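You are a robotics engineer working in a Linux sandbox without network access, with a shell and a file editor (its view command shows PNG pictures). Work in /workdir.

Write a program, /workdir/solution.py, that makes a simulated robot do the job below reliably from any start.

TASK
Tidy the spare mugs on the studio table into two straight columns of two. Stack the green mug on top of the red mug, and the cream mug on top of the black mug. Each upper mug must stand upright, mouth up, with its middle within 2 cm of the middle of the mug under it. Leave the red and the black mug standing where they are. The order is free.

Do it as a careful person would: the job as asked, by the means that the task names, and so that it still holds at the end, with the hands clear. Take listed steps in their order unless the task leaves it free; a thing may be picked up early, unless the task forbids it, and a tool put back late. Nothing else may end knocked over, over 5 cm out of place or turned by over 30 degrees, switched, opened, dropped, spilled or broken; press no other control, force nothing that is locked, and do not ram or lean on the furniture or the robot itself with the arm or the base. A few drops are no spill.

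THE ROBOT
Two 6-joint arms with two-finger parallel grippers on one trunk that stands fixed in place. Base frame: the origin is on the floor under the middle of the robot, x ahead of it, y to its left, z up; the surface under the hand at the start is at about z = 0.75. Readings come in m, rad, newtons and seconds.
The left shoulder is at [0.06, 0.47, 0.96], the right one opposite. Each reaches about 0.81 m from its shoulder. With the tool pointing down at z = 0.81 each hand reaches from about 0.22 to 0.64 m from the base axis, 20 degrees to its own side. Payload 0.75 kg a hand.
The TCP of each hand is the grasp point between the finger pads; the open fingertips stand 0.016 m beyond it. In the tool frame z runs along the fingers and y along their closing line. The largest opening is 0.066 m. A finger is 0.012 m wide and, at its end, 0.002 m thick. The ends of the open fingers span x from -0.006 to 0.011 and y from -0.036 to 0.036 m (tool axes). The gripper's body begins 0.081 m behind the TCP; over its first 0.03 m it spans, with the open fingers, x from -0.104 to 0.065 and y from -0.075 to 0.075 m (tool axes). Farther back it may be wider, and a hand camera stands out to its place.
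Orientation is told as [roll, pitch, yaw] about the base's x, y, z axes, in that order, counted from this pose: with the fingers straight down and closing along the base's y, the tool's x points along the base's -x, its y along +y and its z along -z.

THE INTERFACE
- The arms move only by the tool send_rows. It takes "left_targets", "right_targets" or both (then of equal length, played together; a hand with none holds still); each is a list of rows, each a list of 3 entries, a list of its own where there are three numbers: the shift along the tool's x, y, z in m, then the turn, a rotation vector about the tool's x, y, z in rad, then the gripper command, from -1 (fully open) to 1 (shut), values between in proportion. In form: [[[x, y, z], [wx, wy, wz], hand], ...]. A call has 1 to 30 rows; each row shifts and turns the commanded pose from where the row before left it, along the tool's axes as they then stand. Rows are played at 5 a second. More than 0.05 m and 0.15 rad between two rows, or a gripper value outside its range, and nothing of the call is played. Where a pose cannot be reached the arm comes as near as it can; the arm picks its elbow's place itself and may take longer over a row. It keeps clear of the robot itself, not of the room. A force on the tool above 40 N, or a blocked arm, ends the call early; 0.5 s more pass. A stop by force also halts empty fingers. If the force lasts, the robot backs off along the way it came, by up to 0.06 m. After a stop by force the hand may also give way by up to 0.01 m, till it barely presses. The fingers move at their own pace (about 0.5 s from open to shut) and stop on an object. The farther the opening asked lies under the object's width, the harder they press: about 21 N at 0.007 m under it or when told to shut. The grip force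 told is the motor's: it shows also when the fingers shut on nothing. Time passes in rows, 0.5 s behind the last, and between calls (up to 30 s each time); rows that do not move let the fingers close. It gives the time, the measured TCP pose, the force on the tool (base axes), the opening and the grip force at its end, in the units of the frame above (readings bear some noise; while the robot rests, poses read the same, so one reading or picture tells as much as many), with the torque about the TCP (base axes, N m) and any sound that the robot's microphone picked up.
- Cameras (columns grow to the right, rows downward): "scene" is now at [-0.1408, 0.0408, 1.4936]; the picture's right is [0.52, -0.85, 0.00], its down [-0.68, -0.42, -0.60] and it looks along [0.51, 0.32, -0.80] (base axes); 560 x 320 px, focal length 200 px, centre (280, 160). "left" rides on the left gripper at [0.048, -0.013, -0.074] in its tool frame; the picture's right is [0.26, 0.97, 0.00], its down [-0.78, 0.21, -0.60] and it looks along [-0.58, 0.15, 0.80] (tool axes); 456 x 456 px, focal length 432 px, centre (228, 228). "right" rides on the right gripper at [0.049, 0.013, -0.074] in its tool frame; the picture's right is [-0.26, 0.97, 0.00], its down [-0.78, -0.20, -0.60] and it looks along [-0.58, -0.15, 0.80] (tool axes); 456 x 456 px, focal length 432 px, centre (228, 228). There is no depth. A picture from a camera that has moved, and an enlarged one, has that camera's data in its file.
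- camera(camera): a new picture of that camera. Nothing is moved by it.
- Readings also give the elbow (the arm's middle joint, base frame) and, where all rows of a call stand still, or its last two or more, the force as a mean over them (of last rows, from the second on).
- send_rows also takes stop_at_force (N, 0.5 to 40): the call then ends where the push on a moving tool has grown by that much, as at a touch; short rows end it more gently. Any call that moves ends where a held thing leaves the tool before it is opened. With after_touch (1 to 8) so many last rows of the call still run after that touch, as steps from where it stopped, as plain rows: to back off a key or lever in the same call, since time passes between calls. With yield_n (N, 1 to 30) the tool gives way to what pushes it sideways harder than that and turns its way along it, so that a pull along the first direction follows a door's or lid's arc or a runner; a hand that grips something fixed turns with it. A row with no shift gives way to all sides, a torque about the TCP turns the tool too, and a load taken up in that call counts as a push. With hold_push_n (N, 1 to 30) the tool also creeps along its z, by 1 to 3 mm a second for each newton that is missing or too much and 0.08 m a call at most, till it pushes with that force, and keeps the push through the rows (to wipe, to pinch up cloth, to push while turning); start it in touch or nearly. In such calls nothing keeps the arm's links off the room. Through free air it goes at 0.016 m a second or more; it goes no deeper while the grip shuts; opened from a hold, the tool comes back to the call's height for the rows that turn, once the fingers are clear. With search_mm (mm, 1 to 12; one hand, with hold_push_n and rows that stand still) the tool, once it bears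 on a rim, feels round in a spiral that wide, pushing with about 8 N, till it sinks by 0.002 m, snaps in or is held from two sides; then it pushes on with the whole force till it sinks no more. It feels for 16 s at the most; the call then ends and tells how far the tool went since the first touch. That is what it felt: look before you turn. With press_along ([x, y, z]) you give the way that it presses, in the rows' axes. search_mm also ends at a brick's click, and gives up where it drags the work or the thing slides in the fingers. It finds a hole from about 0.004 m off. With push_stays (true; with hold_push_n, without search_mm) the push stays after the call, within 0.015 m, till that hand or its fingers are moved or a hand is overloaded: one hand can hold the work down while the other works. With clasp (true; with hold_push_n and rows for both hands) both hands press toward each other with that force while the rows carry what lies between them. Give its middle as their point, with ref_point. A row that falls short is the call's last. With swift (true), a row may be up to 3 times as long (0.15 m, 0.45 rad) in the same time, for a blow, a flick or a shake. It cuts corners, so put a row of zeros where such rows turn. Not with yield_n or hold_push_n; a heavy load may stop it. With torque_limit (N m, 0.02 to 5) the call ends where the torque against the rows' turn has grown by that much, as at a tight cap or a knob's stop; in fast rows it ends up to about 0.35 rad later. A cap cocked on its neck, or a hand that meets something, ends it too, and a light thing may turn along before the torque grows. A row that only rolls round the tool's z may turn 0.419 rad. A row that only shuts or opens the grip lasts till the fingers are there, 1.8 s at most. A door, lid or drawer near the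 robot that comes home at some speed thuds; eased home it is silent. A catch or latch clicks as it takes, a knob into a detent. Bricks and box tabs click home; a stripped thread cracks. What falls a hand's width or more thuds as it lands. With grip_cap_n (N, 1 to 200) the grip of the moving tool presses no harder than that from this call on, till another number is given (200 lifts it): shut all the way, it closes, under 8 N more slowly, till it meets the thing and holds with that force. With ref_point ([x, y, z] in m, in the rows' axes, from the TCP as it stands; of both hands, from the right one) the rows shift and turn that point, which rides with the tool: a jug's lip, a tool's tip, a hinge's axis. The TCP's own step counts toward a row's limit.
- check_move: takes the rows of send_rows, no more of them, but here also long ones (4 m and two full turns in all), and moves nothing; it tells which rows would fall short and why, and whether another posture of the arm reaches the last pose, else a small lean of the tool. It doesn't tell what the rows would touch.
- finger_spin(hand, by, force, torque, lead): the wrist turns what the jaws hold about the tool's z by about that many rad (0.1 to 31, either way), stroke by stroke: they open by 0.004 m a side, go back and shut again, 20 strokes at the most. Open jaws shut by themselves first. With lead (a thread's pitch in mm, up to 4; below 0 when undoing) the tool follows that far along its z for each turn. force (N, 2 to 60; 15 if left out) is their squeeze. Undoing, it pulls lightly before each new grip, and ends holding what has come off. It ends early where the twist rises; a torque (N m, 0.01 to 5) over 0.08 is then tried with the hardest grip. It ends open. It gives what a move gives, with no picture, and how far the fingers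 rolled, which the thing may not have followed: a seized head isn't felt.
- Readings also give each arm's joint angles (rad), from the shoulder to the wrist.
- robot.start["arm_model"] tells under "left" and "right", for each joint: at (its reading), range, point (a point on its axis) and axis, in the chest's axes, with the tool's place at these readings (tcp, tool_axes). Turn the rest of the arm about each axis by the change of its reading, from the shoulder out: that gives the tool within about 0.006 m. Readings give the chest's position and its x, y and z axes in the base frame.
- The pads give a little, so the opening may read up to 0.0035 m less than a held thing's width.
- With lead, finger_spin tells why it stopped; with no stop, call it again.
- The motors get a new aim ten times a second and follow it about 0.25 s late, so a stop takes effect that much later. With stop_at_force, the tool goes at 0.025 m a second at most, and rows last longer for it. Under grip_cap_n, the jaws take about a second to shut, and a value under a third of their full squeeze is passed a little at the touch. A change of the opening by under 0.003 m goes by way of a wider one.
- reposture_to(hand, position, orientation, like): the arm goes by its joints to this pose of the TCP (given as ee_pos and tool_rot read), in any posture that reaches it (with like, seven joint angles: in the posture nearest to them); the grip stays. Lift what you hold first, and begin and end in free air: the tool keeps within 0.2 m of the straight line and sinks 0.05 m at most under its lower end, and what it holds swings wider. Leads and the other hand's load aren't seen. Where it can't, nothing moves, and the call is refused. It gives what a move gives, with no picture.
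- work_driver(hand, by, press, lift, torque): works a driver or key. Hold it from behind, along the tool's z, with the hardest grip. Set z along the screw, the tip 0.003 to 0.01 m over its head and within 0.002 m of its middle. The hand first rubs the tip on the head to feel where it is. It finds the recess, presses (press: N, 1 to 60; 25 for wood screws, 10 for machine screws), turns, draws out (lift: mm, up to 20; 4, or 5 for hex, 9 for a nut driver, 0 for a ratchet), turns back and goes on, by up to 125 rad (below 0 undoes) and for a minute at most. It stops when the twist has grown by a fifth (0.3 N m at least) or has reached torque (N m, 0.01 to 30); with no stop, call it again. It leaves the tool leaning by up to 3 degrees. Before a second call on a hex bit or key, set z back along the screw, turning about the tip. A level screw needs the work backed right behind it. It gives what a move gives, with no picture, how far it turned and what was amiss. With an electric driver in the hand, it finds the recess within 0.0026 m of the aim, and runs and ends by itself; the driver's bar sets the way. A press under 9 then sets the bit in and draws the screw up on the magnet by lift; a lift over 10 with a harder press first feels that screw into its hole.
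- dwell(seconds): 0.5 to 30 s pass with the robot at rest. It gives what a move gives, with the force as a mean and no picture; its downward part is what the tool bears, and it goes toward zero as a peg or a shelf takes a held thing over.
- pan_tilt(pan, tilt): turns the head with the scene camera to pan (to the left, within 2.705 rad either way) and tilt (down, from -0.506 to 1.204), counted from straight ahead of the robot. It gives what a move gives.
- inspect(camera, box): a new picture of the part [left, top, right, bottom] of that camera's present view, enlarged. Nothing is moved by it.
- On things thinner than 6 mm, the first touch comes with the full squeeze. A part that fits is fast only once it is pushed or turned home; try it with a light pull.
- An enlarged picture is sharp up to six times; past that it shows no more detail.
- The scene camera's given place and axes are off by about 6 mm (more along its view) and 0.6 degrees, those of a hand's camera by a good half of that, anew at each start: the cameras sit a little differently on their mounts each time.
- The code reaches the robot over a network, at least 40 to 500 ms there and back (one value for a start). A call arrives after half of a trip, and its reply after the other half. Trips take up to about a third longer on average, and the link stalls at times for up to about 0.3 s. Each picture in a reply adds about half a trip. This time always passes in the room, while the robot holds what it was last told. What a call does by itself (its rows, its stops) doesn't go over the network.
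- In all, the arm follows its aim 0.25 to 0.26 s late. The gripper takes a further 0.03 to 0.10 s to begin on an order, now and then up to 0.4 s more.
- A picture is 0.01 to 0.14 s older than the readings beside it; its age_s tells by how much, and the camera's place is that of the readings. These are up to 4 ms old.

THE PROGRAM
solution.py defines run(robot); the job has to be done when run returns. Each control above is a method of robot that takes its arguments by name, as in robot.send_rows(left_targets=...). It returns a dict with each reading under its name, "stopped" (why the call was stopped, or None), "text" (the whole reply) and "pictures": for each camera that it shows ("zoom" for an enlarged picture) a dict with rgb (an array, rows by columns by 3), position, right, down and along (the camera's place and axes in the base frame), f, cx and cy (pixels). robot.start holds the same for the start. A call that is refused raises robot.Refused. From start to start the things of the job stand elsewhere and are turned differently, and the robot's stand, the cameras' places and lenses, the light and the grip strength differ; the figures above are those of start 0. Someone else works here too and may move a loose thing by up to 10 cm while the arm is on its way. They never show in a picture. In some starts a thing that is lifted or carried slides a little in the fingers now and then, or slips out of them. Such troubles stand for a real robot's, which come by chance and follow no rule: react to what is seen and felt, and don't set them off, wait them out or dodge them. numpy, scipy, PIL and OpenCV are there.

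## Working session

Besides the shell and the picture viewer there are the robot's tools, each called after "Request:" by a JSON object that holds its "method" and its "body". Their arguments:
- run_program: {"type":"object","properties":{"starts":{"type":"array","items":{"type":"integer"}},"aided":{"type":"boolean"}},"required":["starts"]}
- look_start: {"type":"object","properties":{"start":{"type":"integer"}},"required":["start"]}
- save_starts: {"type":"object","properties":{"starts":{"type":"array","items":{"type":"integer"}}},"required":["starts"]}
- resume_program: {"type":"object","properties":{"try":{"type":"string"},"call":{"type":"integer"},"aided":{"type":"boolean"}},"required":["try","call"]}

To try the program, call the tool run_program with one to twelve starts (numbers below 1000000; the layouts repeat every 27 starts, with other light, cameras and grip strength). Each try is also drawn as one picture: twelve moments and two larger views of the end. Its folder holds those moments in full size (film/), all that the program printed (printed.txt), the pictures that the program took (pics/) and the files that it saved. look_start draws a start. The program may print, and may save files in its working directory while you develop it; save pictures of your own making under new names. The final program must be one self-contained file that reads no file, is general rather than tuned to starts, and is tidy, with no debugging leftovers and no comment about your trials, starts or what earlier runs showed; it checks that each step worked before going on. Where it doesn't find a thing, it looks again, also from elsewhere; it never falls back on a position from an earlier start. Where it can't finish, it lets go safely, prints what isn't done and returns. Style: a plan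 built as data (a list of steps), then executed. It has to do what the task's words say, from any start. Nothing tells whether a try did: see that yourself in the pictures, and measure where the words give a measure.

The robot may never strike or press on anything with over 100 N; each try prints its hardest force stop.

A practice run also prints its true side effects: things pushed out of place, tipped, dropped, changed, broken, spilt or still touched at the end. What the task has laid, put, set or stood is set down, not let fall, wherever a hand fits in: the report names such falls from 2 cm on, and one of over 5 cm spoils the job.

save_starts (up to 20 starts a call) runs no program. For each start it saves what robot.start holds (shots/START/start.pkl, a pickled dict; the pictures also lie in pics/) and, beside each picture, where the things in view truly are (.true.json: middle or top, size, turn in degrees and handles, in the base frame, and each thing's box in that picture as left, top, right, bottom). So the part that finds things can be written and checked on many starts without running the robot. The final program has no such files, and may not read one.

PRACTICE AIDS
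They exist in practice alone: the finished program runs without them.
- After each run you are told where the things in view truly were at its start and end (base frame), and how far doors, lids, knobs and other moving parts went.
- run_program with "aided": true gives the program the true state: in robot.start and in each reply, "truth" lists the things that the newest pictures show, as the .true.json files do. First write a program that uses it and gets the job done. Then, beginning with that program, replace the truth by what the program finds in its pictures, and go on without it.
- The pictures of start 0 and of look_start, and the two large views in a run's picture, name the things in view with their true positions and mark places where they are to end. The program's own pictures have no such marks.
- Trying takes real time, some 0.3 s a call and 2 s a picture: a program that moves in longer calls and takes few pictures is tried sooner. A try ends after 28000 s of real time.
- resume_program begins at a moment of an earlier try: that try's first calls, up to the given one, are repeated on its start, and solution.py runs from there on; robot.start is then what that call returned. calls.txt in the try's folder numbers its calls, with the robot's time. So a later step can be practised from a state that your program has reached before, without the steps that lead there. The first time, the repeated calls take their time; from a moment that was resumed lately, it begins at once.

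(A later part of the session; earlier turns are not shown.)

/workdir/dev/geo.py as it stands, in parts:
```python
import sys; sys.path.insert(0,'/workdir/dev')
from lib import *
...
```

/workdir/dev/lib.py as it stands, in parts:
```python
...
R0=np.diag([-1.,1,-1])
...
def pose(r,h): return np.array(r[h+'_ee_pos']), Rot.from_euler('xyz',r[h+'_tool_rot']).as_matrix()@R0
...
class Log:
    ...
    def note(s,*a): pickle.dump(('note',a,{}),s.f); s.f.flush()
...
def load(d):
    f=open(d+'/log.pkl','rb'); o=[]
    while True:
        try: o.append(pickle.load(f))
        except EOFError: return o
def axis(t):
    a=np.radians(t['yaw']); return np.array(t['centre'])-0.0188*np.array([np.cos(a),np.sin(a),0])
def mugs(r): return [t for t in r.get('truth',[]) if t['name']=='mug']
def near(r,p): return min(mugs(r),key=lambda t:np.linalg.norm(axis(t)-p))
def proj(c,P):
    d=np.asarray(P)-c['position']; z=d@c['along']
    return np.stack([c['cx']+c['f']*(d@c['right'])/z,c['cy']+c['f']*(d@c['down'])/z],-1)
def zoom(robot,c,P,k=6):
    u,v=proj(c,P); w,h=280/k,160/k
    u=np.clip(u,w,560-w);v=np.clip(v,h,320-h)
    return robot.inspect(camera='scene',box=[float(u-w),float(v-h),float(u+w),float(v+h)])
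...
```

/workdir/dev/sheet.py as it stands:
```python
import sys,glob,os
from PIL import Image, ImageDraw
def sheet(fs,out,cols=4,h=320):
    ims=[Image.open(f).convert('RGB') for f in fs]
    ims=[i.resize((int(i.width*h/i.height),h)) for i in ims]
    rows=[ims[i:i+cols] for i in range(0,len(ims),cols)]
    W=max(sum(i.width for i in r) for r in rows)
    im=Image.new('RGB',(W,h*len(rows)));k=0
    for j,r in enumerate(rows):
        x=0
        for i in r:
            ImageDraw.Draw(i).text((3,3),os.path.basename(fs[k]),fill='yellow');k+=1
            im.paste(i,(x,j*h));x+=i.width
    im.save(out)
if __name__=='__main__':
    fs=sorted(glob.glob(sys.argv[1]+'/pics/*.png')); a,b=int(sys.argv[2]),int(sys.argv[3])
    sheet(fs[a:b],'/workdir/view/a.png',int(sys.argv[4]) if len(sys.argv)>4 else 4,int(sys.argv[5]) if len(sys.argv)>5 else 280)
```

View /workdir/view/a.png

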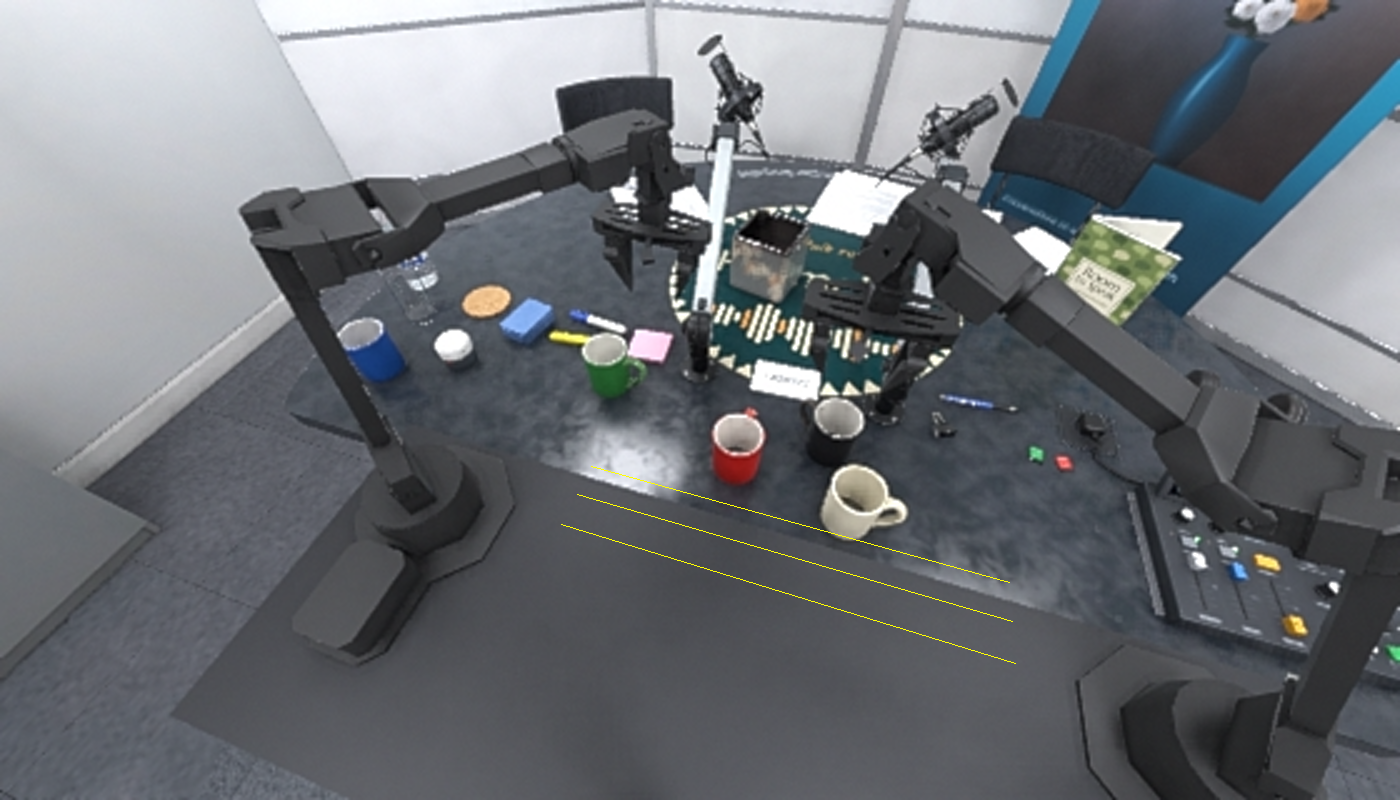

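View /workdir/view/b.png

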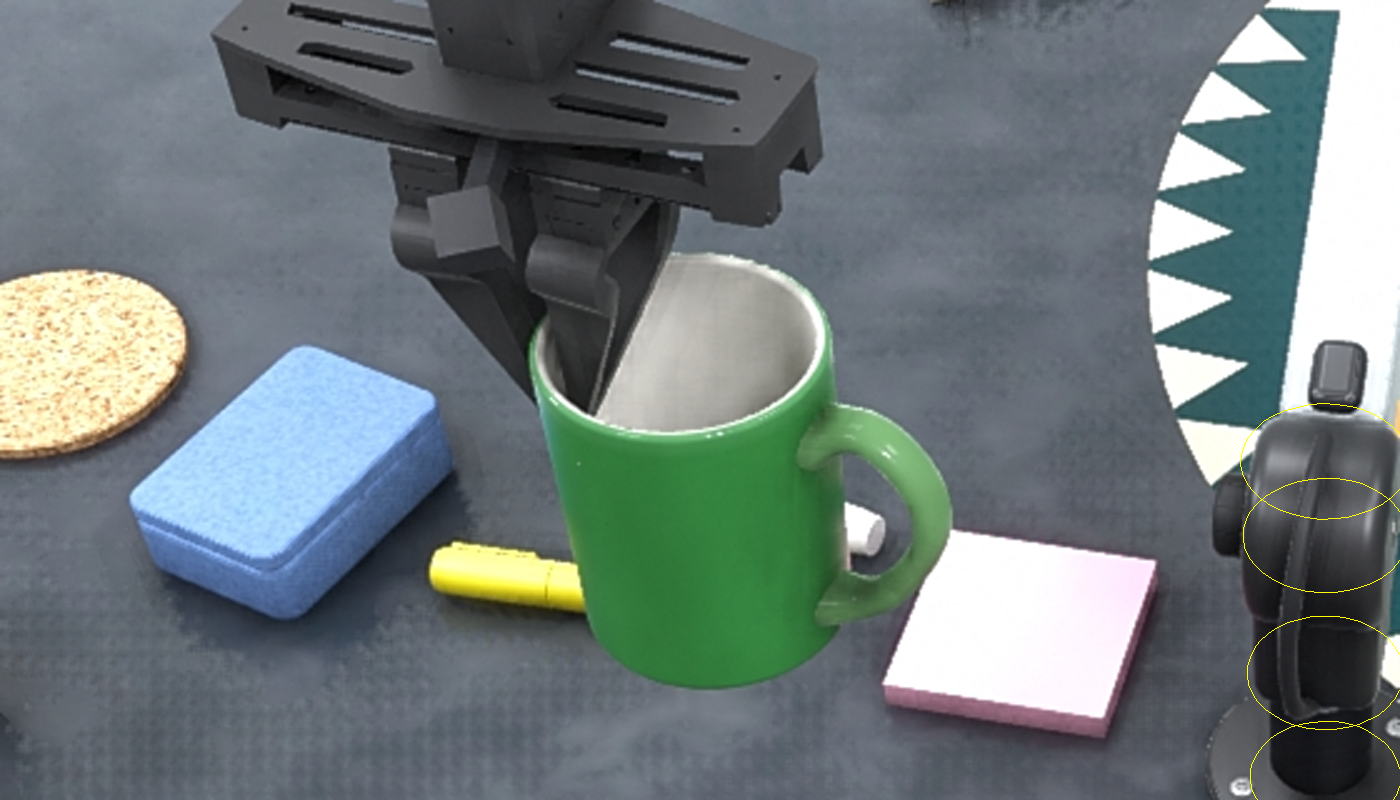

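```bash
cd /workdir; cat > dev/motion.py <<'EOF'
from dataclasses import dataclass, replace
import numpy as np
from scipy.spatial.transform import Rotation

TABLE_Z = 0.75
RADIUS, HEIGHT, WALL = 0.039, 0.095, 0.004
HANDLE_REACH = 0.077
SEAT = 0.0035
UP = np.array([0.0, 0.0, 1.0])
TOOL_DOWN = np.diag([-1.0, 1.0, -1.0])
SHOULDER = {"left": np.array([0.06, 0.47, 0.96]), "right": np.array([0.06, -0.47, 0.96])}
LINK, HAND_LENGTH = 0.303, 0.2
DECK_X, DECK_Z = 0.19, 0.835
GRIP_DEPTH = 0.018
OPENING = 0.040

def wrap(a): return (a + np.pi) % (2 * np.pi) - np.pi
def turn(v): return Rotation.from_rotvec(v).as_matrix()
def yawed(a): return turn(np.multiply.outer(a, UP))
def flat(a): return np.stack([np.cos(a), np.sin(a), 0 * a], -1)
def norm(v): return np.linalg.norm(v, axis=-1)
def unit(v): return v / norm(v)[..., None]

@dataclass
class Mug:
    colour: str
    foot: np.ndarray
    axis: np.ndarray
    yaw: float = 0.0

def heading(hand, p, R):
    w = p - HAND_LENGTH * R[..., 2] - SHOULDER[hand]
    return np.arctan2(w[..., 1], w[..., 0])

def wrist_roll(hand, p, R):
    return wrap(np.arctan2(-R[..., 0, 1], R[..., 1, 1]) - heading(hand, p, R))

def over(v, start, end):
    """0 up to start, 1 at end, growing steeply beyond."""
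    return np.maximum(0, (v - start) / (end - start)) ** 2

def strain(hand, p, R):
    w = p - HAND_LENGTH * R[..., 2] - SHOULDER[hand]
    reach = norm(w)
    slope = np.arcsin(w[..., 2] / reach) - np.arccos(np.minimum(reach / (2 * LINK), 1))
    forearm = flat(heading(hand, p, R)) * np.cos(slope)[..., None] + UP * np.sin(slope)[..., None]
    bend = np.arccos(np.sum(forearm * R[..., 2], -1))
    return (over(reach, 0.54, 0.58) + over(reach, 0.585, 0.588) + over(-reach, -0.24, -0.2) + over(bend, 1.9, 2.05)
            + over(abs(wrist_roll(hand, p, R)), 2.5, 2.7))

def hand_points():
    half = OPENING / 2
    fingers = [(x * w, y * (half + t), z) for z, w, t in ((0.016, 0.010, 0.003), (-0.02, 0.016, 0.02), (-0.06, 0.03, 0.035))
               for x in (-1, 1) for y in (-1, 1)]
    body = [(x, y, -0.081) for x in np.linspace(-0.104, 0.065, 6) for y in np.linspace(-0.075, 0.075, 5)]
    return np.array(fingers + body + [(0.06, 0.0, -0.06)])
HAND_POINTS = hand_points()

def gap_to_mug(points, mug, margin_above=0.0):
    d = points - mug.foot
    along = np.clip(d @ flat(mug.yaw), 0, HANDLE_REACH - 0.007)
    beside = np.minimum(norm(d[..., :2]) - RADIUS, norm((d - along[..., None] * flat(mug.yaw))[..., :2]) - 0.007)
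    return np.maximum(beside, d[..., 2] - HEIGHT)

def crowding(p, R, others):
    points = p[:, None] + np.einsum("nij,kj->nki", R, HAND_POINTS)
    gap = np.maximum(points[..., 0] - DECK_X, points[..., 2] - DECK_Z).min(1)
    for mug in others:
        gap = np.minimum(gap, gap_to_mug(points, mug).min(1))
    return over(-gap, -0.035, -0.015) + over(-gap, -0.012, -0.008), points

@dataclass
class Grasp:
    hand: str
    point: np.ndarray
    axes: np.ndarray
    twist: float
    cost: float
    def at(self, foot, yaw):
        return foot + yawed(yaw) @ self.point, yawed(yaw) @ self.axes

def rank_grasps(upper, lower, others, eye):
    grids = np.meshgrid(np.radians(np.arange(60, 301, 10)), [-1, 1], np.radians(np.arange(-20, 21, 5)),
                        np.radians(np.arange(-40, 41, 10)), indexing="ij")
    spot, side, lean, twist = (g.ravel() for g in grids)
    point = flat(spot) * (RADIUS - WALL / 2) + UP * (HEIGHT - GRIP_DEPTH)
    axes = yawed(spot + side * np.pi / 2) @ TOOL_DOWN @ turn(np.multiply.outer(lean, [0, 1, 0]))
    def posed(foot, yaw):
        spin = yawed(yaw + 0 * spot)
        return foot + np.einsum("nij,nj->ni", spin, point), spin @ axes
    pick, place = posed(upper.foot, upper.yaw), posed(lower.foot + UP * HEIGHT, lower.yaw + twist)
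    cost, points = crowding(*pick, others + [lower])
    cost = cost + crowding(*place, others)[0]
    behind = np.minimum(points[..., 0] - upper.foot[0] - 0.04, TABLE_Z + 0.17 - points[..., 2]).max(1)
    cost += over(behind, 0, 0.025)
    to_eye = eye - lower.foot
    facing = abs(wrap(lower.yaw + twist + spot - np.arctan2(to_eye[1], to_eye[0])))
    cost += over(-facing, -np.radians(100), -np.radians(55))
    cost += over(abs(lean), 0, np.radians(20)) + 0.05 * abs(np.degrees(lean)) / 5 + over(abs(twist), 0, np.radians(30))
    cost += over(-abs(wrap(spot)), -np.radians(90), -np.radians(45))
    found = []
    for hand in SHOULDER:
        total = (cost + strain(hand, pick[0] + UP * 0.125, pick[1]) + strain(hand, place[0] + UP * 0.025, place[1])
                 + 0.03 * (abs(wrist_roll(hand, *pick)) + abs(wrist_roll(hand, *place) - wrist_roll(hand, *pick))))
        found += [Grasp(hand, point[i], axes[i], twist[i], total[i]) for i in np.argsort(total)[:12]]
    return sorted(found, key=lambda g: g.cost)

class Arm:
    def __init__(self, robot, hand):
        self.robot, self.hand, self.grip = robot, hand, -1.0
        self.read(robot.start)
        self.aim = self.pose
    def read(self, reply):
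        self.reply = reply
        self.pose = (np.array(reply[f"{self.hand}_ee_pos"]),
                     Rotation.from_euler("xyz", reply[f"{self.hand}_tool_rot"]).as_matrix() @ TOOL_DOWN)
        self.width = reply[f"{self.hand}_gripper_width"]
        self.force = np.array(reply[f"{self.hand}_wrist_force"])
    def rows(self, start, end, step, spin=0.11):
        (p0, R0), (p1, R1) = start, end
        swing = (wrist_roll(self.hand, p1, R1) - wrist_roll(self.hand, p0, R0)
                 + wrap(heading(self.hand, p1, R1) - heading(self.hand, p0, R0)))
        rest = Rotation.from_matrix(R0.T @ yawed(-swing) @ R1).as_rotvec()
        count = max(norm(p1 - p0) / step, (abs(swing) + norm(rest)) / spin)
        speeds = np.ones(max(1, int(np.ceil(count))))
        if count > 2:
            speeds = np.r_[1 / 3, 2 / 3, speeds[1:], 2 / 3, 1 / 3]
        shares = np.r_[0, np.cumsum(speeds)] / speeds.sum()
        axes = [yawed(swing * s) @ R0 @ turn(rest * s) for s in shares]
        return [[(a.T @ (p1 - p0) * share).tolist(), Rotation.from_matrix(a.T @ b).as_rotvec().tolist(), self.grip]
                for a, b, share in zip(axes, axes[1:], np.diff(shares))]
    def move(self, p, R=None, step=0.035, **options):
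        end = (np.array(p, float), self.aim[1] if R is None else R)
        rows = self.rows(self.aim, end, step)
        for first in range(0, len(rows), 30):
            self.read(self.robot.send_rows(**{f"{self.hand}_targets": rows[first:first + 30]}, **options))
            if self.reply["stopped"]:
                self.aim = self.pose
                return False
        self.aim = end
        return True
    def set_fingers(self, opening):
        self.grip = 1 - 2 * opening / 0.066
        self.move(self.aim[0])
EOF
cat > dev/plantest.py <<'EOF'
import sys; sys.path.insert(0,'/workdir/dev')
from motion import *
import lib, json, time
def layout(i):
    th=json.load(open(f'/workdir/shots/{i}/pics/000_scene.true.json'))['things']
    ms=[t for t in th if t['name']=='mug'][:4]
    return {c:Mug(c,lib.axis(t)*[1,1,0]+UP*.75,UP,np.radians(t['yaw'])) for c,t in zip(['green','red','cream','black'],ms)}
if __name__=='__main__':
  eye=np.array([-.13,0.05,1.5])
  for i in range(27):
    m=layout(i); out=[]
    for (u,l),(u2,l2) in [(('green','red'),('cream','black')),(('cream','black'),('green','red'))]:
        for others in ([m[u2],m[l2]],[m[l2],replace(m[l2],foot=m[l2].foot+UP*0.092)]):
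            t=time.time();g=rank_grasps(m[u],m[l],others,eye)[0]
            p,R=g.at(m[l].foot+UP*0.12,m[l].yaw+g.twist)
            out.append('%s %4.1f sp%4d ln%3d tw%3d r%.3f'%(g.hand[0],g.cost,np.degrees(np.arctan2(g.point[1],g.point[0])),np.degrees(np.arccos(-g.axes[2,2]))+.5,np.degrees(g.twist),norm(p-.2*R[:,2]-SHOULDER[g.hand])))
    print(i,' | '.join(out))
  print(time.time()-t)
EOF
python3 dev/plantest.py
```

```text
0 l  0.3 sp -90 ln  0 tw 10 r0.519 | l  0.3 sp -90 ln  0 tw 10 r0.519 | r  0.4 sp-160 ln  5 tw  0 r0.543 | r  0.5 sp-160 ln  5 tw  0 r0.543
1 l  0.2 sp 180 ln  5 tw  0 r0.433 | l  0.2 sp 180 ln  5 tw  0 r0.433 | r  0.1 sp -90 ln  0 tw  0 r0.482 | r  0.1 sp -90 ln  0 tw  0 r0.482
2 l  0.1 sp -90 ln  0 tw  0 r0.460 | l  0.1 sp -90 ln  0 tw  0 r0.460 | r  0.3 sp -90 ln  0 tw  0 r0.557 | r  0.3 sp -90 ln  0 tw  0 r0.557
3 l  0.1 sp -90 ln  0 tw  0 r0.438 | l  0.1 sp -90 ln  0 tw  0 r0.438 | r  0.3 sp-149 ln  5 tw  0 r0.534 | r  0.3 sp-149 ln  5 tw  0 r0.534
4 l  0.9 sp-100 ln  5 tw-10 r0.566 | l  0.9 sp-100 ln  5 tw-10 r0.566 | r  0.1 sp -90 ln  0 tw  0 r0.470 | r  0.1 sp -90 ln  0 tw  0 r0.470
5 l  0.4 sp -90 ln  0 tw 10 r0.503 | l  0.4 sp -90 ln  0 tw 10 r0.503 | r  0.7 sp 180 ln  0 tw  0 r0.501 | r  0.7 sp 180 ln  0 tw  0 r0.501
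6 l  0.2 sp 180 ln  5 tw  0 r0.489 | l  0.2 sp 180 ln  5 tw  0 r0.489 | r  0.1 sp -90 ln  0 tw  0 r0.507 | r  0.1 sp -90 ln  0 tw  0 r0.507
7 l  0.1 sp -90 ln  0 tw  0 r0.401 | l  0.1 sp -90 ln  0 tw  0 r0.401 | r  2.7 sp -59 ln 20 tw  0 r0.569 | r  2.7 sp -59 ln 20 tw  0 r0.569
8 l  0.3 sp 170 ln  5 tw  0 r0.528 | l  0.3 sp 170 ln  5 tw  0 r0.528 | r  1.2 sp 170 ln  0 tw  0 r0.577 | r  1.2 sp 170 ln  0 tw  0 r0.577
9 l  0.2 sp 180 ln  5 tw  0 r0.474 | l  0.2 sp 180 ln  5 tw  0 r0.474 | r  0.2 sp-149 ln  5 tw  0 r0.485 | r  0.2 sp-149 ln  5 tw  0 r0.485
10 l  0.2 sp 180 ln  5 tw  0 r0.440 | l  0.2 sp 180 ln  5 tw  0 r0.440 | r  0.3 sp-160 ln  5 tw  0 r0.516 | r  0.3 sp-160 ln  5 tw  0 r0.516
11 l  0.2 sp 180 ln  5 tw  0 r0.453 | l  0.2 sp 180 ln  5 tw  0 r0.453 | r  0.4 sp-140 ln  5 tw  0 r0.444 | r  0.4 sp-140 ln  5 tw  0 r0.444
12 l  0.1 sp -90 ln  0 tw  0 r0.487 | l  0.1 sp -90 ln  0 tw  0 r0.487 | r  0.4 sp-170 ln  5 tw  0 r0.514 | r  0.4 sp-170 ln  5 tw  0 r0.514
13 l  0.1 sp -90 ln  0 tw  0 r0.451 | l  0.1 sp -90 ln  0 tw  0 r0.451 | r  1.4 sp -90 ln  0 tw  0 r0.466 | r  1.4 sp -90 ln  0 tw  0 r0.466
14 l  1.6 sp -90 ln 15 tw  0 r0.563 | l  1.6 sp -90 ln 15 tw  0 r0.563 | r  0.5 sp 170 ln  0 tw  0 r0.489 | r  0.9 sp 170 ln  0 tw-10 r0.490
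15 l  0.1 sp -90 ln  0 tw  0 r0.505 | l  0.1 sp -90 ln  0 tw  0 r0.505 | r  0.1 sp -90 ln  0 tw  0 r0.400 | r  0.1 sp -90 ln  0 tw  0 r0.400
16 l  1.3 sp -80 ln 10 tw 10 r0.567 | l  1.3 sp -80 ln 10 tw 10 r0.567 | r  0.1 sp -90 ln  0 tw  0 r0.500 | r  0.1 sp -90 ln  0 tw  0 r0.500
17 l  0.2 sp -90 ln  0 tw  0 r0.550 | l  0.2 sp -90 ln  0 tw  0 r0.550 | r  0.5 sp-120 ln  5 tw  0 r0.556 | r  0.5 sp-120 ln  5 tw  0 r0.556
18 l  0.2 sp 180 ln  5 tw  0 r0.524 | l  0.2 sp 180 ln  5 tw  0 r0.524 | r  0.3 sp 180 ln  5 tw  0 r0.505 | r  0.3 sp 180 ln  5 tw  0 r0.505
19 l  0.2 sp 180 ln  5 tw  0 r0.381 | l  0.2 sp 180 ln  5 tw  0 r0.381 | r  0.8 sp -69 ln  5 tw 10 r0.553 | r  0.8 sp -69 ln  5 tw 10 r0.553
20 l  0.5 sp-149 ln 10 tw  0 r0.552 | l  0.5 sp-149 ln 10 tw  0 r0.552 | r  0.4 sp 170 ln  0 tw  0 r0.390 | r  0.4 sp 170 ln  0 tw  0 r0.390
21 l  0.8 sp 170 ln 10 tw  0 r0.561 | l  0.8 sp 170 ln 10 tw  0 r0.561 | r  0.2 sp-160 ln  5 tw  0 r0.490 | r  0.2 sp-160 ln  5 tw  0 r0.490
22 l  0.1 sp -90 ln  0 tw  0 r0.545 | l  0.1 sp -90 ln  0 tw  0 r0.545 | r  1.9 sp 180 ln  0 tw-10 r0.582 | r  1.9 sp 180 ln  0 tw-10 r0.582
23 l  0.3 sp -90 ln  5 tw  0 r0.545 | l  0.3 sp -90 ln  5 tw  0 r0.545 | r  0.1 sp -90 ln  0 tw  0 r0.462 | r  0.1 sp -90 ln  0 tw  0 r0.462
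24 l  0.7 sp -69 ln  5 tw 10 r0.542 | l  0.7 sp -69 ln  5 tw 10 r0.542 | r  4.4 sp  70 ln 20 tw 10 r0.575 | r  4.4 sp  70 ln 20 tw 10 r0.575
25 l  0.2 sp -90 ln  0 tw  0 r0.457 | l  0.2 sp -90 ln  0 tw  0 r0.457 | r  0.8 sp 160 ln  5 tw-10 r0.524 | r  0.8 sp 160 ln  5 tw-10 r0.524
26 l  0.1 sp -90 ln  0 tw  0 r0.539 | l  0.1 sp -90 ln  0 tw  0 r0.539 | r  0.8 sp-140 ln  5 tw 10 r0.454 | r  0.8 sp-140 ln  5 tw 10 r0.454
0.11801266670227051
```

```bash
cd /workdir; cat > dev/collect.py <<'EOF'
import sys; sys.path.insert(0,'/workdir/dev')
from motion import *
import lib
from lib import Log, zoom, proj
def run(robot):
    robot=Log(robot)
    arms={h:Arm(robot,h) for h in SHOULDER}
    def park(h):
        a=arms[h]; a.move([*a.aim[0][:2],max(a.aim[0][2],1.04)]); a.move([0.32,0.44*np.sign(SHOULDER[h][1]),1.06],TOOL_DOWN)
    for h in arms: park(h)
    robot.pan_tilt(pan=0,tilt=0.95)
    r=robot.camera(camera='scene'); sc=r['pictures']['scene']
    def tm(c,t): return Mug(c,np.r_[lib.axis(t)[:2],t['foot_top_z'][0]],UP,np.radians(t['yaw']))
    ts=lib.mugs(r); print(len(ts))
    M={c:tm(c,t) for c,t in zip(['green','red','cream','black'],ts)}
    def upd(r,c):
        o=[t for t in lib.mugs(r) if min(norm(tm(c,t).foot-m.foot) for k,m in M.items() if k!=c)>0.03]
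        if not o: print('unseen'); return 0
        t=min(o,key=lambda t:norm(tm(c,t).foot-M[c].foot)); n=tm(c,t); d=norm(n.foot-M[c].foot); M[c]=n
        print('   T',c,n.foot,t['yaw'],'tilt',t['tilt']); return d
    robot.note('survey'); zoom(robot,sc,[0.38,0,0.8],1.8)
    for c,m in M.items():
        robot.note('stand',c); zoom(robot,sc,m.foot+UP*0.05)
    for u,l in [('green','red'),('cream','black')]:
      for attempt in range(4):
        g=rank_grasps(M[u],M[l],[m for k,m in M.items() if k not in(u,l)],sc['position'])[0]
        a=arms[g.hand]; h=g.hand; a.grip=-1.0
        def rep(w): print(w,a.aim[0],'->',a.pose[0],'w',a.width,'F',a.force,a.reply['stopped'],a.reply['clock'])
        def hand(w): robot.note(w,u); r=robot.camera(camera=h); return upd(r,u)
        def scene(w,P): robot.note(w,u); r=zoom(robot,sc,P); return upd(r,u)
        p,R=g.at(M[u].foot,M[u].yaw)
        print(u,h,'lean',np.degrees(np.arccos(-R[2,2])),'cost',g.cost)
        v=M[u].foot+UP*HEIGHT-R@[-0.034,0.008*np.sign(SHOULDER[h][1]),0.125]
        a.move([*v[:2],1.02],R); a.move(v); rep('view')
        if hand('view')>0.01: a.move([*v[:2],1.02]); continue
        a.grip=1-2*OPENING/0.066
        a.move(p+UP*0.055); rep('pre')
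        if hand('pre')>0.01: a.move([*p[:2],1.02]); continue
        a.move(p-UP*0.005,step=0.01,stop_at_force=15); rep('down')
        if hand('down')>0.01 or a.reply['stopped']: a.move([*p[:2],1.02]); continue
        a.set_fingers(0); rep('shut'); upd(a.reply,u)
        ok=a.move(p+UP*0.135,step=0.02); rep('lift'); upd(a.reply,u)
        q,Q=g.at(M[l].foot+UP*HEIGHT,M[l].yaw+g.twist)
        if ok and a.width>0.002: ok=a.move(q+UP*0.035,Q,step=0.02); rep('carry')
        if ok and a.width>0.002: ok=a.move(q+UP*0.012,Q,step=0.006); rep('hover')
        if not ok or a.width<0.002:
            print('LOST'); a.grip=-1; a.move([*a.aim[0][:2],1.02]); park(h); robot.note('lost',u); r=robot.camera(camera='scene'); upd(r,u); zoom(robot,sc,M[u].foot)
            t=lib.near(r,M[u].foot)
            if t['tilt']>20: return
            continue
        scene('hover',M[l].foot+UP*0.105); robot.note('held',u); robot.camera(camera=h)
        d=M[l].foot-M[u].foot; d[2]=0
        a.move(a.aim[0]+d-UP*0.005,step=0.004); rep('near'); upd(a.reply,u)
        d=M[l].foot-M[u].foot; d[2]=0
        a.move(a.aim[0]+d-UP*0.002,step=0.004); f0=a.force; a0=a.aim
        a.move(a.aim[0]-UP*0.03,step=0.003,stop_at_force=6); rep('touch'); print(a.reply['text'][:300] if attempt>5 else '')
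        scene('touch',M[l].foot+UP*0.105)
        a.set_fingers(0.03); rep('open'); upd(a.reply,u)
        a.move(a.aim[0]+UP*0.09,step=0.015); rep('up'); a.grip=-1.0; park(h)
        scene('stacked',M[l].foot+UP*0.105)
        break
    print('\n'*200)
EOF
cat > solution.py <<'EOF'
import sys; sys.path.insert(0,'/workdir/dev')
from collect import run
EOF
```

```text
(no output)
```

Request:
{"method": "run_program", "body": {"starts": [7,24,21], "aided": true}}

```text
start 7: the program ran to its end; ended at 111 s after 75 calls; force stops 0; side effects: none; picture: runs/007_start7/film.png
truly, at the start (base frame, m): mug middle [0.417, 0.252, 0.797], turned -90.0 degrees; mug middle [0.28, 0.187, 0.797], turned 164.0 degrees; mug middle [0.289, -0.219, 0.797], turned -90.0 degrees; mug middle [0.439, 0.027, 0.797], turned -15.0 degrees; host boom swivel middle [0.564, -0.087, 0.847], turned to -0.0 degrees (shut 0.0, open 40.0); guest boom swivel middle [0.554, 0.271, 0.847], turned to -0.0 degrees (shut 0.0, open 40.0); binder clip middle [0.56, -0.19, 0.758], turned -70.0 degrees; sticky notes middle [0.58, 0.385, 0.755], turned -84.0 degrees; pen middle [0.63, -0.26, 0.755], turned -86.0 degrees; index card middle [0.58, 0.1, 0.75], its own corners [[0.539, 0.161, 0.75], [0.545, 0.035, 0.75], [0.621, 0.039, 0.75], [0.615, 0.165, 0.75]], 100% lying open; highlighter middle [0.552, 0.519, 0.758], turned 8.0 degrees
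truly, at the end (base frame, m): mug middle [0.279, 0.185, 0.889], turned 168.0 degrees; mug middle [0.28, 0.187, 0.797], turned 164.0 degrees; mug middle [0.44, 0.026, 0.889], turned -20.0 degrees; mug middle [0.439, 0.027, 0.797], turned -15.0 degrees; guest fader middle [0.39, -0.535, 0.788], slid to 0.06 (shut 0.0, open 0.06); guest mute button middle [0.422, -0.535, 0.783], slid to -0.0 (shut 0.0, open 0.002); host fader middle [0.39, -0.585, 0.788], slid to 0.06 (shut 0.0, open 0.06); guest gain knob middle [0.463, -0.535, 0.789], turned to 135.0 degrees (shut 0.0, open 270.0); host mute button middle [0.422, -0.585, 0.783], slid to -0.0 (shut 0.0, open 0.002); music fader middle [0.33, -0.635, 0.788], slid to 0.0 (shut 0.0, open 0.06); host gain knob middle [0.463, -0.585, 0.789], turned to 135.0 degrees (shut 0.0, open 270.0); jingle button middle [0.422, -0.635, 0.783], slid to -0.0 (shut 0.0, open 0.002); memory card middle [0.541, -0.397, 0.751], turned -78.0 degrees; recording console cord middle [0.554, -0.484, 0.758]; headphone volume knob middle [0.4, -0.7, 0.789], turned to 135.0 degrees (shut 0.0, open 270.0); guest boom swivel middle [0.554, 0.271, 0.847], turned to -0.0 degrees (shut 0.0, open 40.0)
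truly, parts that move: host boom swivel turns from 0 (shut) to 40 (open) degrees: -0 at the start, -0 to -0 on the way, -0 at the end; guest boom swivel turns from 0 (shut) to 40 (open) degrees: -0 at the start, -0 to -0 on the way, -0 at the end; dial turns from 0 (shut) to 355 (open) degrees: 0 at the start, 0 to 0 on the way, 0 at the end; guest gain knob turns from 0 (shut) to 270 (open) degrees: 135 at the start, 135 to 135 on the way, 135 at the end; music fader slides from 0 (shut) to 60 (open) mm: 0 at the start, 0 to 0 on the way, 0 at the end; host gain knob turns from 0 (shut) to 270 (open) degrees: 135 at the start, 135 to 135 on the way, 135 at the end; headphone volume knob turns from 0 (shut) to 270 (open) degrees: 135 at the start, 135 to 135 on the way, 135 at the end; guest fader slides from 0 (shut) to 60 (open) mm: 60 at the start, 60 to 60 on the way, 60 at the end
59  0.8263] w 0.0397 F [0.8 3.6 6.7] None 66.5
   T cream [ 0.289  -0.2002  0.75  ] -90.0 tilt 0
shut [ 0.257  -0.2187  0.822 ] -> [ 0.2584 -0.2164  0.8255] w 0.0074 F [1.1 3.6 7.6] None 67.6
   T cream [ 0.2927 -0.1992  0.75  ] -92.0 tilt 0
lift [ 0.2553 -0.2214  0.9534] -> [ 0.2553 -0.2214  0.9534] w 0.0 F [2.2 4.3 2.3] stopped in row 11 (right hand): the held thing left the tool; the commanded pose is now the measured one 70.8
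   T cream [ 0.2382 -0.2589  0.75  ] -106.0 tilt 0
LOST
   T cream [ 0.2382 -0.2589  0.75  ] -106.0 tilt 0
cream right lean 20.00000000000001 cost 4.4014930222303885
view [ 0.1745 -0.219   0.9508] -> [ 0.1732 -0.2182  0.9567] w 0.0658 F [0.7 1.9 6.9] None 82.4
   T cream [ 0.2382 -0.2589  0.75  ] -106.0 tilt 0
pre [ 0.2544 -0.2257  0.882 ] -> [ 0.2532 -0.2242  0.886 ] w 0.0399 F [-2.6 -1.6  4.9] None 84.5
   T cream [ 0.2382 -0.2589  0.75  ] -106.0 tilt 0
down [ 0.2544 -0.2257  0.822 ] -> [ 0.2552 -0.2219  0.8274] w 0.0399 F [1.1 3.5 6.8] None 87.8
   T cream [ 0.2382 -0.2589  0.75  ] -106.0 tilt 0
shut [ 0.2544 -0.2257  0.822 ] -> [ 0.2553 -0.2222  0.827 ] w 0.0055 F [ 0.4 -0.2  7.5] None 88.9
   T cream [ 0.2439 -0.2564  0.75  ] -99.0 tilt 0
lift [ 0.2544 -0.2257  0.962 ] -> [ 0.2518 -0.2264  0.9532] w 0.0055 F [  0.    0.3 -14. ] None 91.6
   T cream [ 0.2403 -0.2625  0.876 ] -100.0 tilt 2
carry [0.3905 0.0531 0.957 ] -> [0.3876 0.0522 0.9534] w 0.0054 F [-16.6 -27.   -9.7] None 96.0
hover [0.3905 0.0531 0.934 ] -> [0.3891 0.0542 0.9356] w 0.0054 F [3.3 5.6 4.2] None 98.0
   T cream [0.4182 0.0261 0.853 ] -19.0 tilt 3
near [0.3931 0.0588 0.929 ] -> [0.3912 0.0576 0.9246] w 0.0054 F [-17.4 -27.3  -7.7] None 100.0
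   T cream [0.4202 0.0301 0.842 ] -19.0 tilt 3
touch [0.3921 0.0593 0.9229] -> [0.3921 0.0593 0.9229] w 0.0054 F [ -8.7 -15.4  -4.9] stopped in row 3 (right hand): the force on the tool changed by as much as was asked; the commanded pose now lies on the row's line, as far along as the tool got 102.1

   T cream [0.4212 0.0311 0.84  ] -19.0 tilt 3
open [0.3921 0.0593 0.9229] -> [0.3923 0.0597 0.9244] w 0.0297 F [-12.7 -21.   -5.3] None 103.2
   T cream [0.4223 0.0324 0.837 ] -20.0 tilt 4
up [0.3921 0.0593 1.0129] -> [0.3921 0.0595 1.009 ] w 0.0297 F [-5.3 -9.6 -3.1] None 105.5
   T cream [0.4223 0.0324 0.837 ] -20.0 tilt 4

start 24: the program ran to its end; ended at 72 s after 55 calls; force stops 0; side effects: none; picture: runs/007_start24/film.png
truly, at the start (base frame, m): mug middle [0.445, 0.281, 0.797], turned -90.0 degrees; mug middle [0.454, 0.143, 0.797], turned -26.0 degrees; mug middle [0.388, -0.16, 0.797], turned -90.0 degrees; mug middle [0.43, 0.004, 0.797], turned -177.0 degrees; host boom swivel middle [0.614, -0.137, 0.847], turned to -0.0 degrees (shut 0.0, open 40.0); guest boom swivel middle [0.604, 0.221, 0.847], turned to -0.0 degrees (shut 0.0, open 40.0)
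truly, at the end (base frame, m): mug middle [0.458, 0.147, 0.884], turned -18.0 degrees; mug middle [0.454, 0.143, 0.797], turned -26.0 degrees; mug middle [0.429, -0.002, 0.885], turned -153.0 degrees; mug middle [0.43, 0.004, 0.797], turned -177.0 degrees; guest fader middle [0.44, -0.585, 0.788], slid to 0.06 (shut 0.0, open 0.06); guest mute button middle [0.472, -0.585, 0.783], slid to -0.0 (shut 0.0, open 0.002); guest gain knob middle [0.513, -0.585, 0.789], turned to 135.0 degrees (shut 0.0, open 270.0); music fader middle [0.38, -0.685, 0.788], slid to 0.0 (shut 0.0, open 0.06); host gain knob middle [0.513, -0.635, 0.789], turned to 135.0 degrees (shut 0.0, open 270.0); dial middle [0.48, 0.68, 0.798], turned to 0.0 degrees (shut 0.0, open 355.0); memory card middle [0.591, -0.447, 0.751], turned -78.0 degrees; kitchen timer middle [0.48, 0.68, 0.767], turned -80.0 degrees; memory card middle [0.596, -0.402, 0.751], turned -98.0 degrees; highlighter middle [0.602, 0.469, 0.758], turned 8.0 degrees; highlighter cap middle [0.596, 0.516, 0.759], turned 8.0 degrees; guest boom swivel middle [0.604, 0.221, 0.847], turned to -0.0 degrees (shut 0.0, open 40.0)
truly, parts that move: host boom swivel turns from 0 (shut) to 40 (open) degrees: -0 at the start, -0 to -0 on the way, -0 at the end; guest boom swivel turns from 0 (shut) to 40 (open) degrees: -0 at the start, -0 to -0 on the way, -0 at the end; dial turns from 0 (shut) to 355 (open) degrees: 0 at the start, 0 to 0 on the way, 0 at the end; music fader slides from 0 (shut) to 60 (open) mm: 0 at the start, 0 to 0 on the way, 0 at the end; headphone volume knob turns from 0 (shut) to 270 (open) degrees: 135 at the start, 135 to 135 on the way, 135 at the end; guest fader slides from 0 (shut) to 60 (open) mm: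 60 at the start, 60 to 60 on the way, 60 at the end; guest mute button slides from 0 (shut) to 2 (open) mm: -0 at the start, -0 to -0 on the way, -0 at the end; host fader slides from 0 (shut) to 60 (open) mm: 60 at the start, 60 to 60 on the way, 60 at the end
.8 -0.8 -0.6] stopped in row 4 (left hand): the force on the tool changed by as much as was asked; the commanded pose now lies on the row's line, as far along as the tool got 31.7

   T green [0.4369 0.1512 0.825 ] -16.0 tilt 12
open [0.4497 0.1143 0.9426] -> [0.4496 0.1143 0.9426] w 0.0299 F [ 1.6 -0.7 -0.9] None 32.8
   T green [0.4401 0.1528 0.82  ] -18.0 tilt 15
up [0.4497 0.1143 1.0326] -> [0.4479 0.1157 1.0363] w 0.0299 F [-19.   19.3 -12.2] None 35.1
   T green [0.4401 0.1528 0.82  ] -18.0 tilt 15
cream right lean 20.000000000000068 cost 4.419801975948286
view [ 0.3549 -0.2087  0.9508] -> [ 0.3561 -0.2092  0.9565] w 0.0662 F [2.2 0.8 6.5] None 45.1
   T cream [ 0.388  -0.1412  0.75  ] -90.0 tilt 0
pre [ 0.4228 -0.1539  0.882 ] -> [ 0.4192 -0.1561  0.881 ] w 0.0401 F [-12.2  -9.3   0.2] None 47.1
   T cream [ 0.388  -0.1412  0.75  ] -90.0 tilt 0
down [ 0.4228 -0.1539  0.822 ] -> [ 0.4234 -0.1526  0.8268] w 0.0401 F [2.9 2.2 5.6] None 50.4
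   T cream [ 0.388  -0.1412  0.75  ] -90.0 tilt 0
shut [ 0.4228 -0.1539  0.822 ] -> [ 0.4232 -0.1521  0.8267] w 0.0049 F [0.9 0.9 8.4] None 51.4
   T cream [ 0.387  -0.1422  0.749 ] -87.0 tilt 1
lift [ 0.4228 -0.1539  0.962 ] -> [ 0.4188 -0.1565  0.9371] w 0.005 F [  0.1  -0.6 -13.3] None 54.2
   T cream [ 0.3843 -0.1462  0.856 ] -88.0 tilt 3
carry [ 0.4507 -0.032   0.957 ] -> [ 0.4496 -0.035   0.9506] w 0.0032 F [-17.9 -24.5  -9. ] None 57.5
hover [ 0.4507 -0.032   0.934 ] -> [ 0.451  -0.0334  0.9334] w 0.0032 F [2.9 3.1 3.9] None 59.5
   T cream [ 0.4578 -0.0005  0.835 ] -153.0 tilt 12
near [ 0.4417 -0.0265  0.929 ] -> [ 0.4419 -0.0275  0.9286] w 0.0032 F [3.5 4.9 4.1] None 61.4
   T cream [0.4498 0.0055 0.83  ] -153.0 tilt 12
touch [ 0.4402 -0.0269  0.9233] -> [ 0.4402 -0.0269  0.9233] w 0.0032 F [-2.  -2.7 -1.2] stopped in row 4 (right hand): the force on the tool changed by as much as was asked; the commanded pose now lies on the row's line, as far along as the tool got 63.5

   T cream [0.4478 0.0065 0.825 ] -153.0 tilt 12
open [ 0.4402 -0.0269  0.9233] -> [ 0.439 -0.028  0.925] w 0.0307 F [ -9.1 -12.3  -3.4] None 64.5
   T cream [0.4458 0.0065 0.823 ] -153.0 tilt 13
up [ 0.4402 -0.0269  1.0133] -> [ 0.4397 -0.0278  1.0194] w 0.0307 F [-14.1 -18.3  -7.5] None 67.1
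   T cream [0.4458 0.0065 0.823 ] -153.0 tilt 13

start 21: the program ran to its end; ended at 73 s after 55 calls; force stops 0; side effects: none; picture: runs/007_start21/film.png
truly, at the start (base frame, m): mug middle [0.37, 0.259, 0.797], turned -90.0 degrees; mug middle [0.389, -0.029, 0.797], turned -83.0 degrees; mug middle [0.433, -0.394, 0.797], turned -90.0 degrees; mug middle [0.313, -0.155, 0.797], turned 171.0 degrees; host boom swivel middle [0.514, -0.187, 0.847], turned to -0.0 degrees (shut 0.0, open 40.0); guest boom swivel middle [0.504, 0.171, 0.847], turned to -0.0 degrees (shut 0.0, open 40.0); binder clip middle [0.51, -0.29, 0.758], turned -70.0 degrees; index card middle [0.53, 0.0, 0.75], its own corners [[0.489, 0.061, 0.75], [0.495, -0.066, 0.75], [0.571, -0.062, 0.75], [0.565, 0.065, 0.75]], 100% lying open; pen middle [0.58, -0.36, 0.755], turned -86.0 degrees
truly, at the end (base frame, m): mug middle [0.39, -0.029, 0.889], turned -78.0 degrees; mug middle [0.389, -0.029, 0.797], turned -83.0 degrees; mug middle [0.313, -0.158, 0.888], turned 177.0 degrees; mug middle [0.313, -0.155, 0.797], turned 171.0 degrees; dial middle [0.38, 0.63, 0.798], turned to 0.0 degrees (shut 0.0, open 355.0); guest fader middle [0.34, -0.635, 0.788], slid to 0.06 (shut 0.0, open 0.06); guest mute button middle [0.372, -0.635, 0.783], slid to -0.0 (shut 0.0, open 0.002); guest gain knob middle [0.413, -0.635, 0.789], turned to 135.0 degrees (shut 0.0, open 270.0); highlighter cap middle [0.496, 0.466, 0.759], turned 8.0 degrees; highlighter middle [0.502, 0.419, 0.758], turned 8.0 degrees; kitchen timer middle [0.38, 0.63, 0.767], turned -80.0 degrees; memory card middle [0.496, -0.452, 0.751], turned -98.0 degrees; memory card middle [0.491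, -0.497, 0.751], turned -78.0 degrees; host fader middle [0.34, -0.685, 0.788], slid to 0.06 (shut 0.0, open 0.06); sponge middle [0.51, 0.55, 0.766]; host gain knob middle [0.413, -0.685, 0.789], turned to 135.0 degrees (shut 0.0, open 270.0)
truly, parts that move: host boom swivel turns from 0 (shut) to 40 (open) degrees: -0 at the start, -0 to -0 on the way, -0 at the end; guest boom swivel turns from 0 (shut) to 40 (open) degrees: -0 at the start, -0 to -0 on the way, -0 at the end; dial turns from 0 (shut) to 355 (open) degrees: 0 at the start, 0 to 0 on the way, 0 at the end; guest fader slides from 0 (shut) to 60 (open) mm: 60 at the start, 60 to 60 on the way, 60 at the end; guest gain knob turns from 0 (shut) to 270 (open) degrees: 135 at the start, 135 to 135 on the way, 135 at the end; host fader slides from 0 (shut) to 60 (open) mm: 60 at the start, 60 to 60 on the way, 60 at the end; host mute button slides from 0 (shut) to 2 (open) mm: -0 at the start, -0 to -0 on the way, -0 at the end; host gain knob turns from 0 (shut) to 270 (open) degrees: 135 at the start, 135 to 135 on the way, 135 at the end
 -5. ] stopped in row 5 (left hand): the force on the tool changed by as much as was asked; the commanded pose now lies on the row's line, as far along as the tool got 32.2

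   T green [ 0.3861 -0.0106  0.841 ] -78.0 tilt 1
open [0.3882 0.0229 0.9266] -> [0.388  0.0215 0.9299] w 0.0297 F [-12.7  19.4  -4.4] None 33.2
   T green [ 0.3861 -0.0106  0.841 ] -78.0 tilt 1
up [0.3882 0.0229 1.0166] -> [0.3881 0.0219 1.0223] w 0.0297 F [-16.7  26.2 -10.9] None 35.7
   T green [ 0.3861 -0.0106  0.841 ] -78.0 tilt 1
cream right lean 4.999999999999919 cost 0.240456013636838
view [ 0.3882 -0.383   0.9666] -> [ 0.3897 -0.3837  0.9698] w 0.066 F [2.3 0.8 7.3] None 43.9
   T cream [ 0.433  -0.3752  0.75  ] -90.0 tilt 0
pre [ 0.4203 -0.3404  0.882 ] -> [ 0.4165 -0.3417  0.8807] w 0.0401 F [-13.6  -5.9   1.4] None 45.8
   T cream [ 0.433  -0.3752  0.75  ] -90.0 tilt 0
down [ 0.4203 -0.3404  0.822 ] -> [ 0.423  -0.3388  0.8245] w 0.0401 F [3.8 0.1 7. ] None 49.1
   T cream [ 0.433  -0.3752  0.75  ] -90.0 tilt 0
shut [ 0.4203 -0.3404  0.822 ] -> [ 0.4228 -0.3389  0.824 ] w 0.0041 F [-0.8 -0.7  6.7] None 50.1
   T cream [ 0.435  -0.3693  0.75  ] -84.0 tilt 0
lift [ 0.4203 -0.3404  0.962 ] -> [ 0.4179 -0.3398  0.9421] w 0.0038 F [ -1.1   0.4 -12.7] None 52.9
   T cream [ 0.429  -0.3713  0.867 ] -84.0 tilt 1
carry [ 0.3679 -0.1509  0.957 ] -> [ 0.3696 -0.1533  0.9523] w 0.0038 F [-13.1 -15.5  -8.1] None 57.3
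hover [ 0.3679 -0.1509  0.934 ] -> [ 0.3711 -0.1512  0.9336] w 0.0038 F [3.5 1.7 4.4] None 59.2
   T cream [ 0.3348 -0.151   0.856 ] 177.0 tilt 2
near [ 0.3647 -0.1578  0.929 ] -> [ 0.3664 -0.1564  0.9214] w 0.0038 F [7.6 9.  1.7] None 61.2
   T cream [ 0.3298 -0.157   0.845 ] 177.0 tilt 1
touch [ 0.3685 -0.1579  0.9165] -> [ 0.3685 -0.1579  0.9165] w 0.0038 F [-3.3 -3.  -2.9] stopped in row 7 (right hand): the force on the tool changed by as much as was asked; the commanded pose now lies on the row's line, as far along as the tool got 63.9

   T cream [ 0.3318 -0.158   0.84  ] 177.0 tilt 2
open [ 0.3685 -0.1579  0.9165] -> [ 0.3685 -0.1579  0.9165] w 0.0301 F [1.4 1.6 0.1] None 65.3
   T cream [ 0.3318 -0.159   0.838 ] 177.0 tilt 2
up [ 0.3685 -0.1579  1.0065] -> [ 0.3682 -0.1586  0.9924] w 0.0301 F [-0.7 -0.5 -9.9] None 67.7
   T cream [ 0.3318 -0.159   0.838 ] 177.0 tilt 2
```

```bash
cd /workdir; for s in 7 24 21; do echo == $s; grep -v '^$' runs/007_start$s/printed.txt | head -22 | grep -A1 -E "lean|shut|lift|carry|hover|touch|near" | grep -v '^--' | cut -c1-130; done; python3 dev/sheet.py runs/007_start24 3 23 5 250
```

```text
== 7
green left lean 0.0 cost 0.1122111552647061
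view [0.425  0.2368 0.97  ] -> [0.4261 0.2359 0.9766] w 0.0659 F [ 1.8 -1.   6.5] None 14.4
green left lean 4.999999999999992 cost 0.24132386947061396
view [0.3521 0.2057 0.9666] -> [0.3521 0.2053 0.9712] w 0.066 F [ 1.7 -0.8  5. ] None 23.9
shut [0.4006 0.2466 0.822 ] -> [0.402  0.2439 0.8266] w 0.0041 F [ 2.  -2.5  7.9] None 30.6
   T green [0.3984 0.2126 0.75  ] -82.0 tilt 0
lift [0.4006 0.2466 0.962 ] -> [0.3982 0.2481 0.944 ] w 0.0038 F [ 0.3  0.5 -9.9] None 33.4
   T green [0.3967 0.2195 0.857 ] -80.0 tilt 6
carry [0.3313 0.1656 0.957 ] -> [0.3313 0.1691 0.9562] w 0.0038 F [-9.3 13.  -7.1] None 38.2
hover [0.3313 0.1656 0.934 ] -> [0.3326 0.1658 0.9381] w 0.0038 F [ 2.6 -0.7  2.6] None 40.1
   T green [0.3055 0.1894 0.852 ] 169.0 tilt 2
near [0.3239 0.158  0.929 ] -> [0.3259 0.1592 0.9313] w 0.0038 F [0.5 0.9 2.1] None 42.2
   T green [0.2994 0.1831 0.845 ] 168.0 tilt 2
== 24
green left lean 4.999999999999919 cost 0.771491301138868
view [0.4222 0.3391 0.9666] -> [0.4224 0.3397 0.9736] w 0.0661 F [2.9 0.4 6.9] None 14.1
shut [0.4102 0.2871 0.822 ] -> [0.4126 0.2848 0.8271] w 0.0044 F [ 4.2 -2.1  7.3] None 20.3
   T green [0.447  0.2998 0.75  ] -90.0 tilt 0
lift [0.4102 0.2871 0.962 ] -> [0.4062 0.2877 0.9439] w 0.0049 F [ -0.8  -0.5 -13.1] None 23.0
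   T green [0.4353 0.3068 0.83  ] -88.0 tilt 9
carry [0.4397 0.1143 0.957 ] -> [0.4388 0.1159 0.9552] w 0.0049 F [-18.5  19.2  -8.2] None 26.6
hover [0.4397 0.1143 0.934 ] -> [0.4424 0.1116 0.9444] w 0.0049 F [ 15.7 -14.1  17.7] None 28.5
   T green [0.4318 0.1499 0.832 ] -15.0 tilt 8
near [0.4449 0.1157 0.929 ] -> [0.4448 0.1134 0.9436] w 0.0049 F [-2.3  0.9 10.6] None 29.7
   T green [0.4338 0.1509 0.83  ] -15.0 tilt 9
touch [0.4497 0.1143 0.9426] -> [0.4497 0.1143 0.9426] w 0.0049 F [ 1.8 -0.8 -0.6] stopped in row 4 (left hand): the force on the 
   T green [0.4369 0.1512 0.825 ] -16.0 tilt 12
== 21
green left lean 9.999999999999975 cost 0.7003056009035425
view [0.3143 0.2795 0.9622] -> [0.315  0.2789 0.9709] w 0.0659 F [1.4 0.7 6.2] None 13.0
shut [0.3764 0.3142 0.822 ] -> [0.3795 0.3111 0.8277] w 0.0037 F [2.4 0.5 7. ] None 19.8
   T green [0.373  0.2777 0.749 ] -84.0 tilt 3
lift [0.3764 0.3142 0.962 ] -> [0.3728 0.3156 0.9496] w 0.0035 F [ -0.3  -0.7 -12.7] None 22.6
   T green [0.365  0.2797 0.867 ] -84.0 tilt 1
carry [0.3886 0.0266 0.957 ] -> [0.3883 0.0295 0.9566] w 0.0035 F [-15.   23.   -8.6] None 26.8
hover [0.3886 0.0266 0.934 ] -> [0.3896 0.0271 0.9374] w 0.0035 F [ 4.1 -5.5  3.9] None 28.8
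   T green [ 0.3871 -0.0066  0.852 ] -78.0 tilt 1
near [0.3883 0.0229 0.929 ] -> [0.3888 0.0258 0.9304] w 0.0035 F [-7.9 15.1 -2.4] None 29.9
   T green [ 0.3871 -0.0076  0.845 ] -78.0 tilt 1
touch [0.3882 0.0229 0.9266] -> [0.3882 0.0229 0.9266] w 0.0035 F [-7.3 12.8 -5. ] stopped in row 5 (left hand): the force on the 
   T green [ 0.3861 -0.0106  0.841 ] -78.0 tilt 1
```

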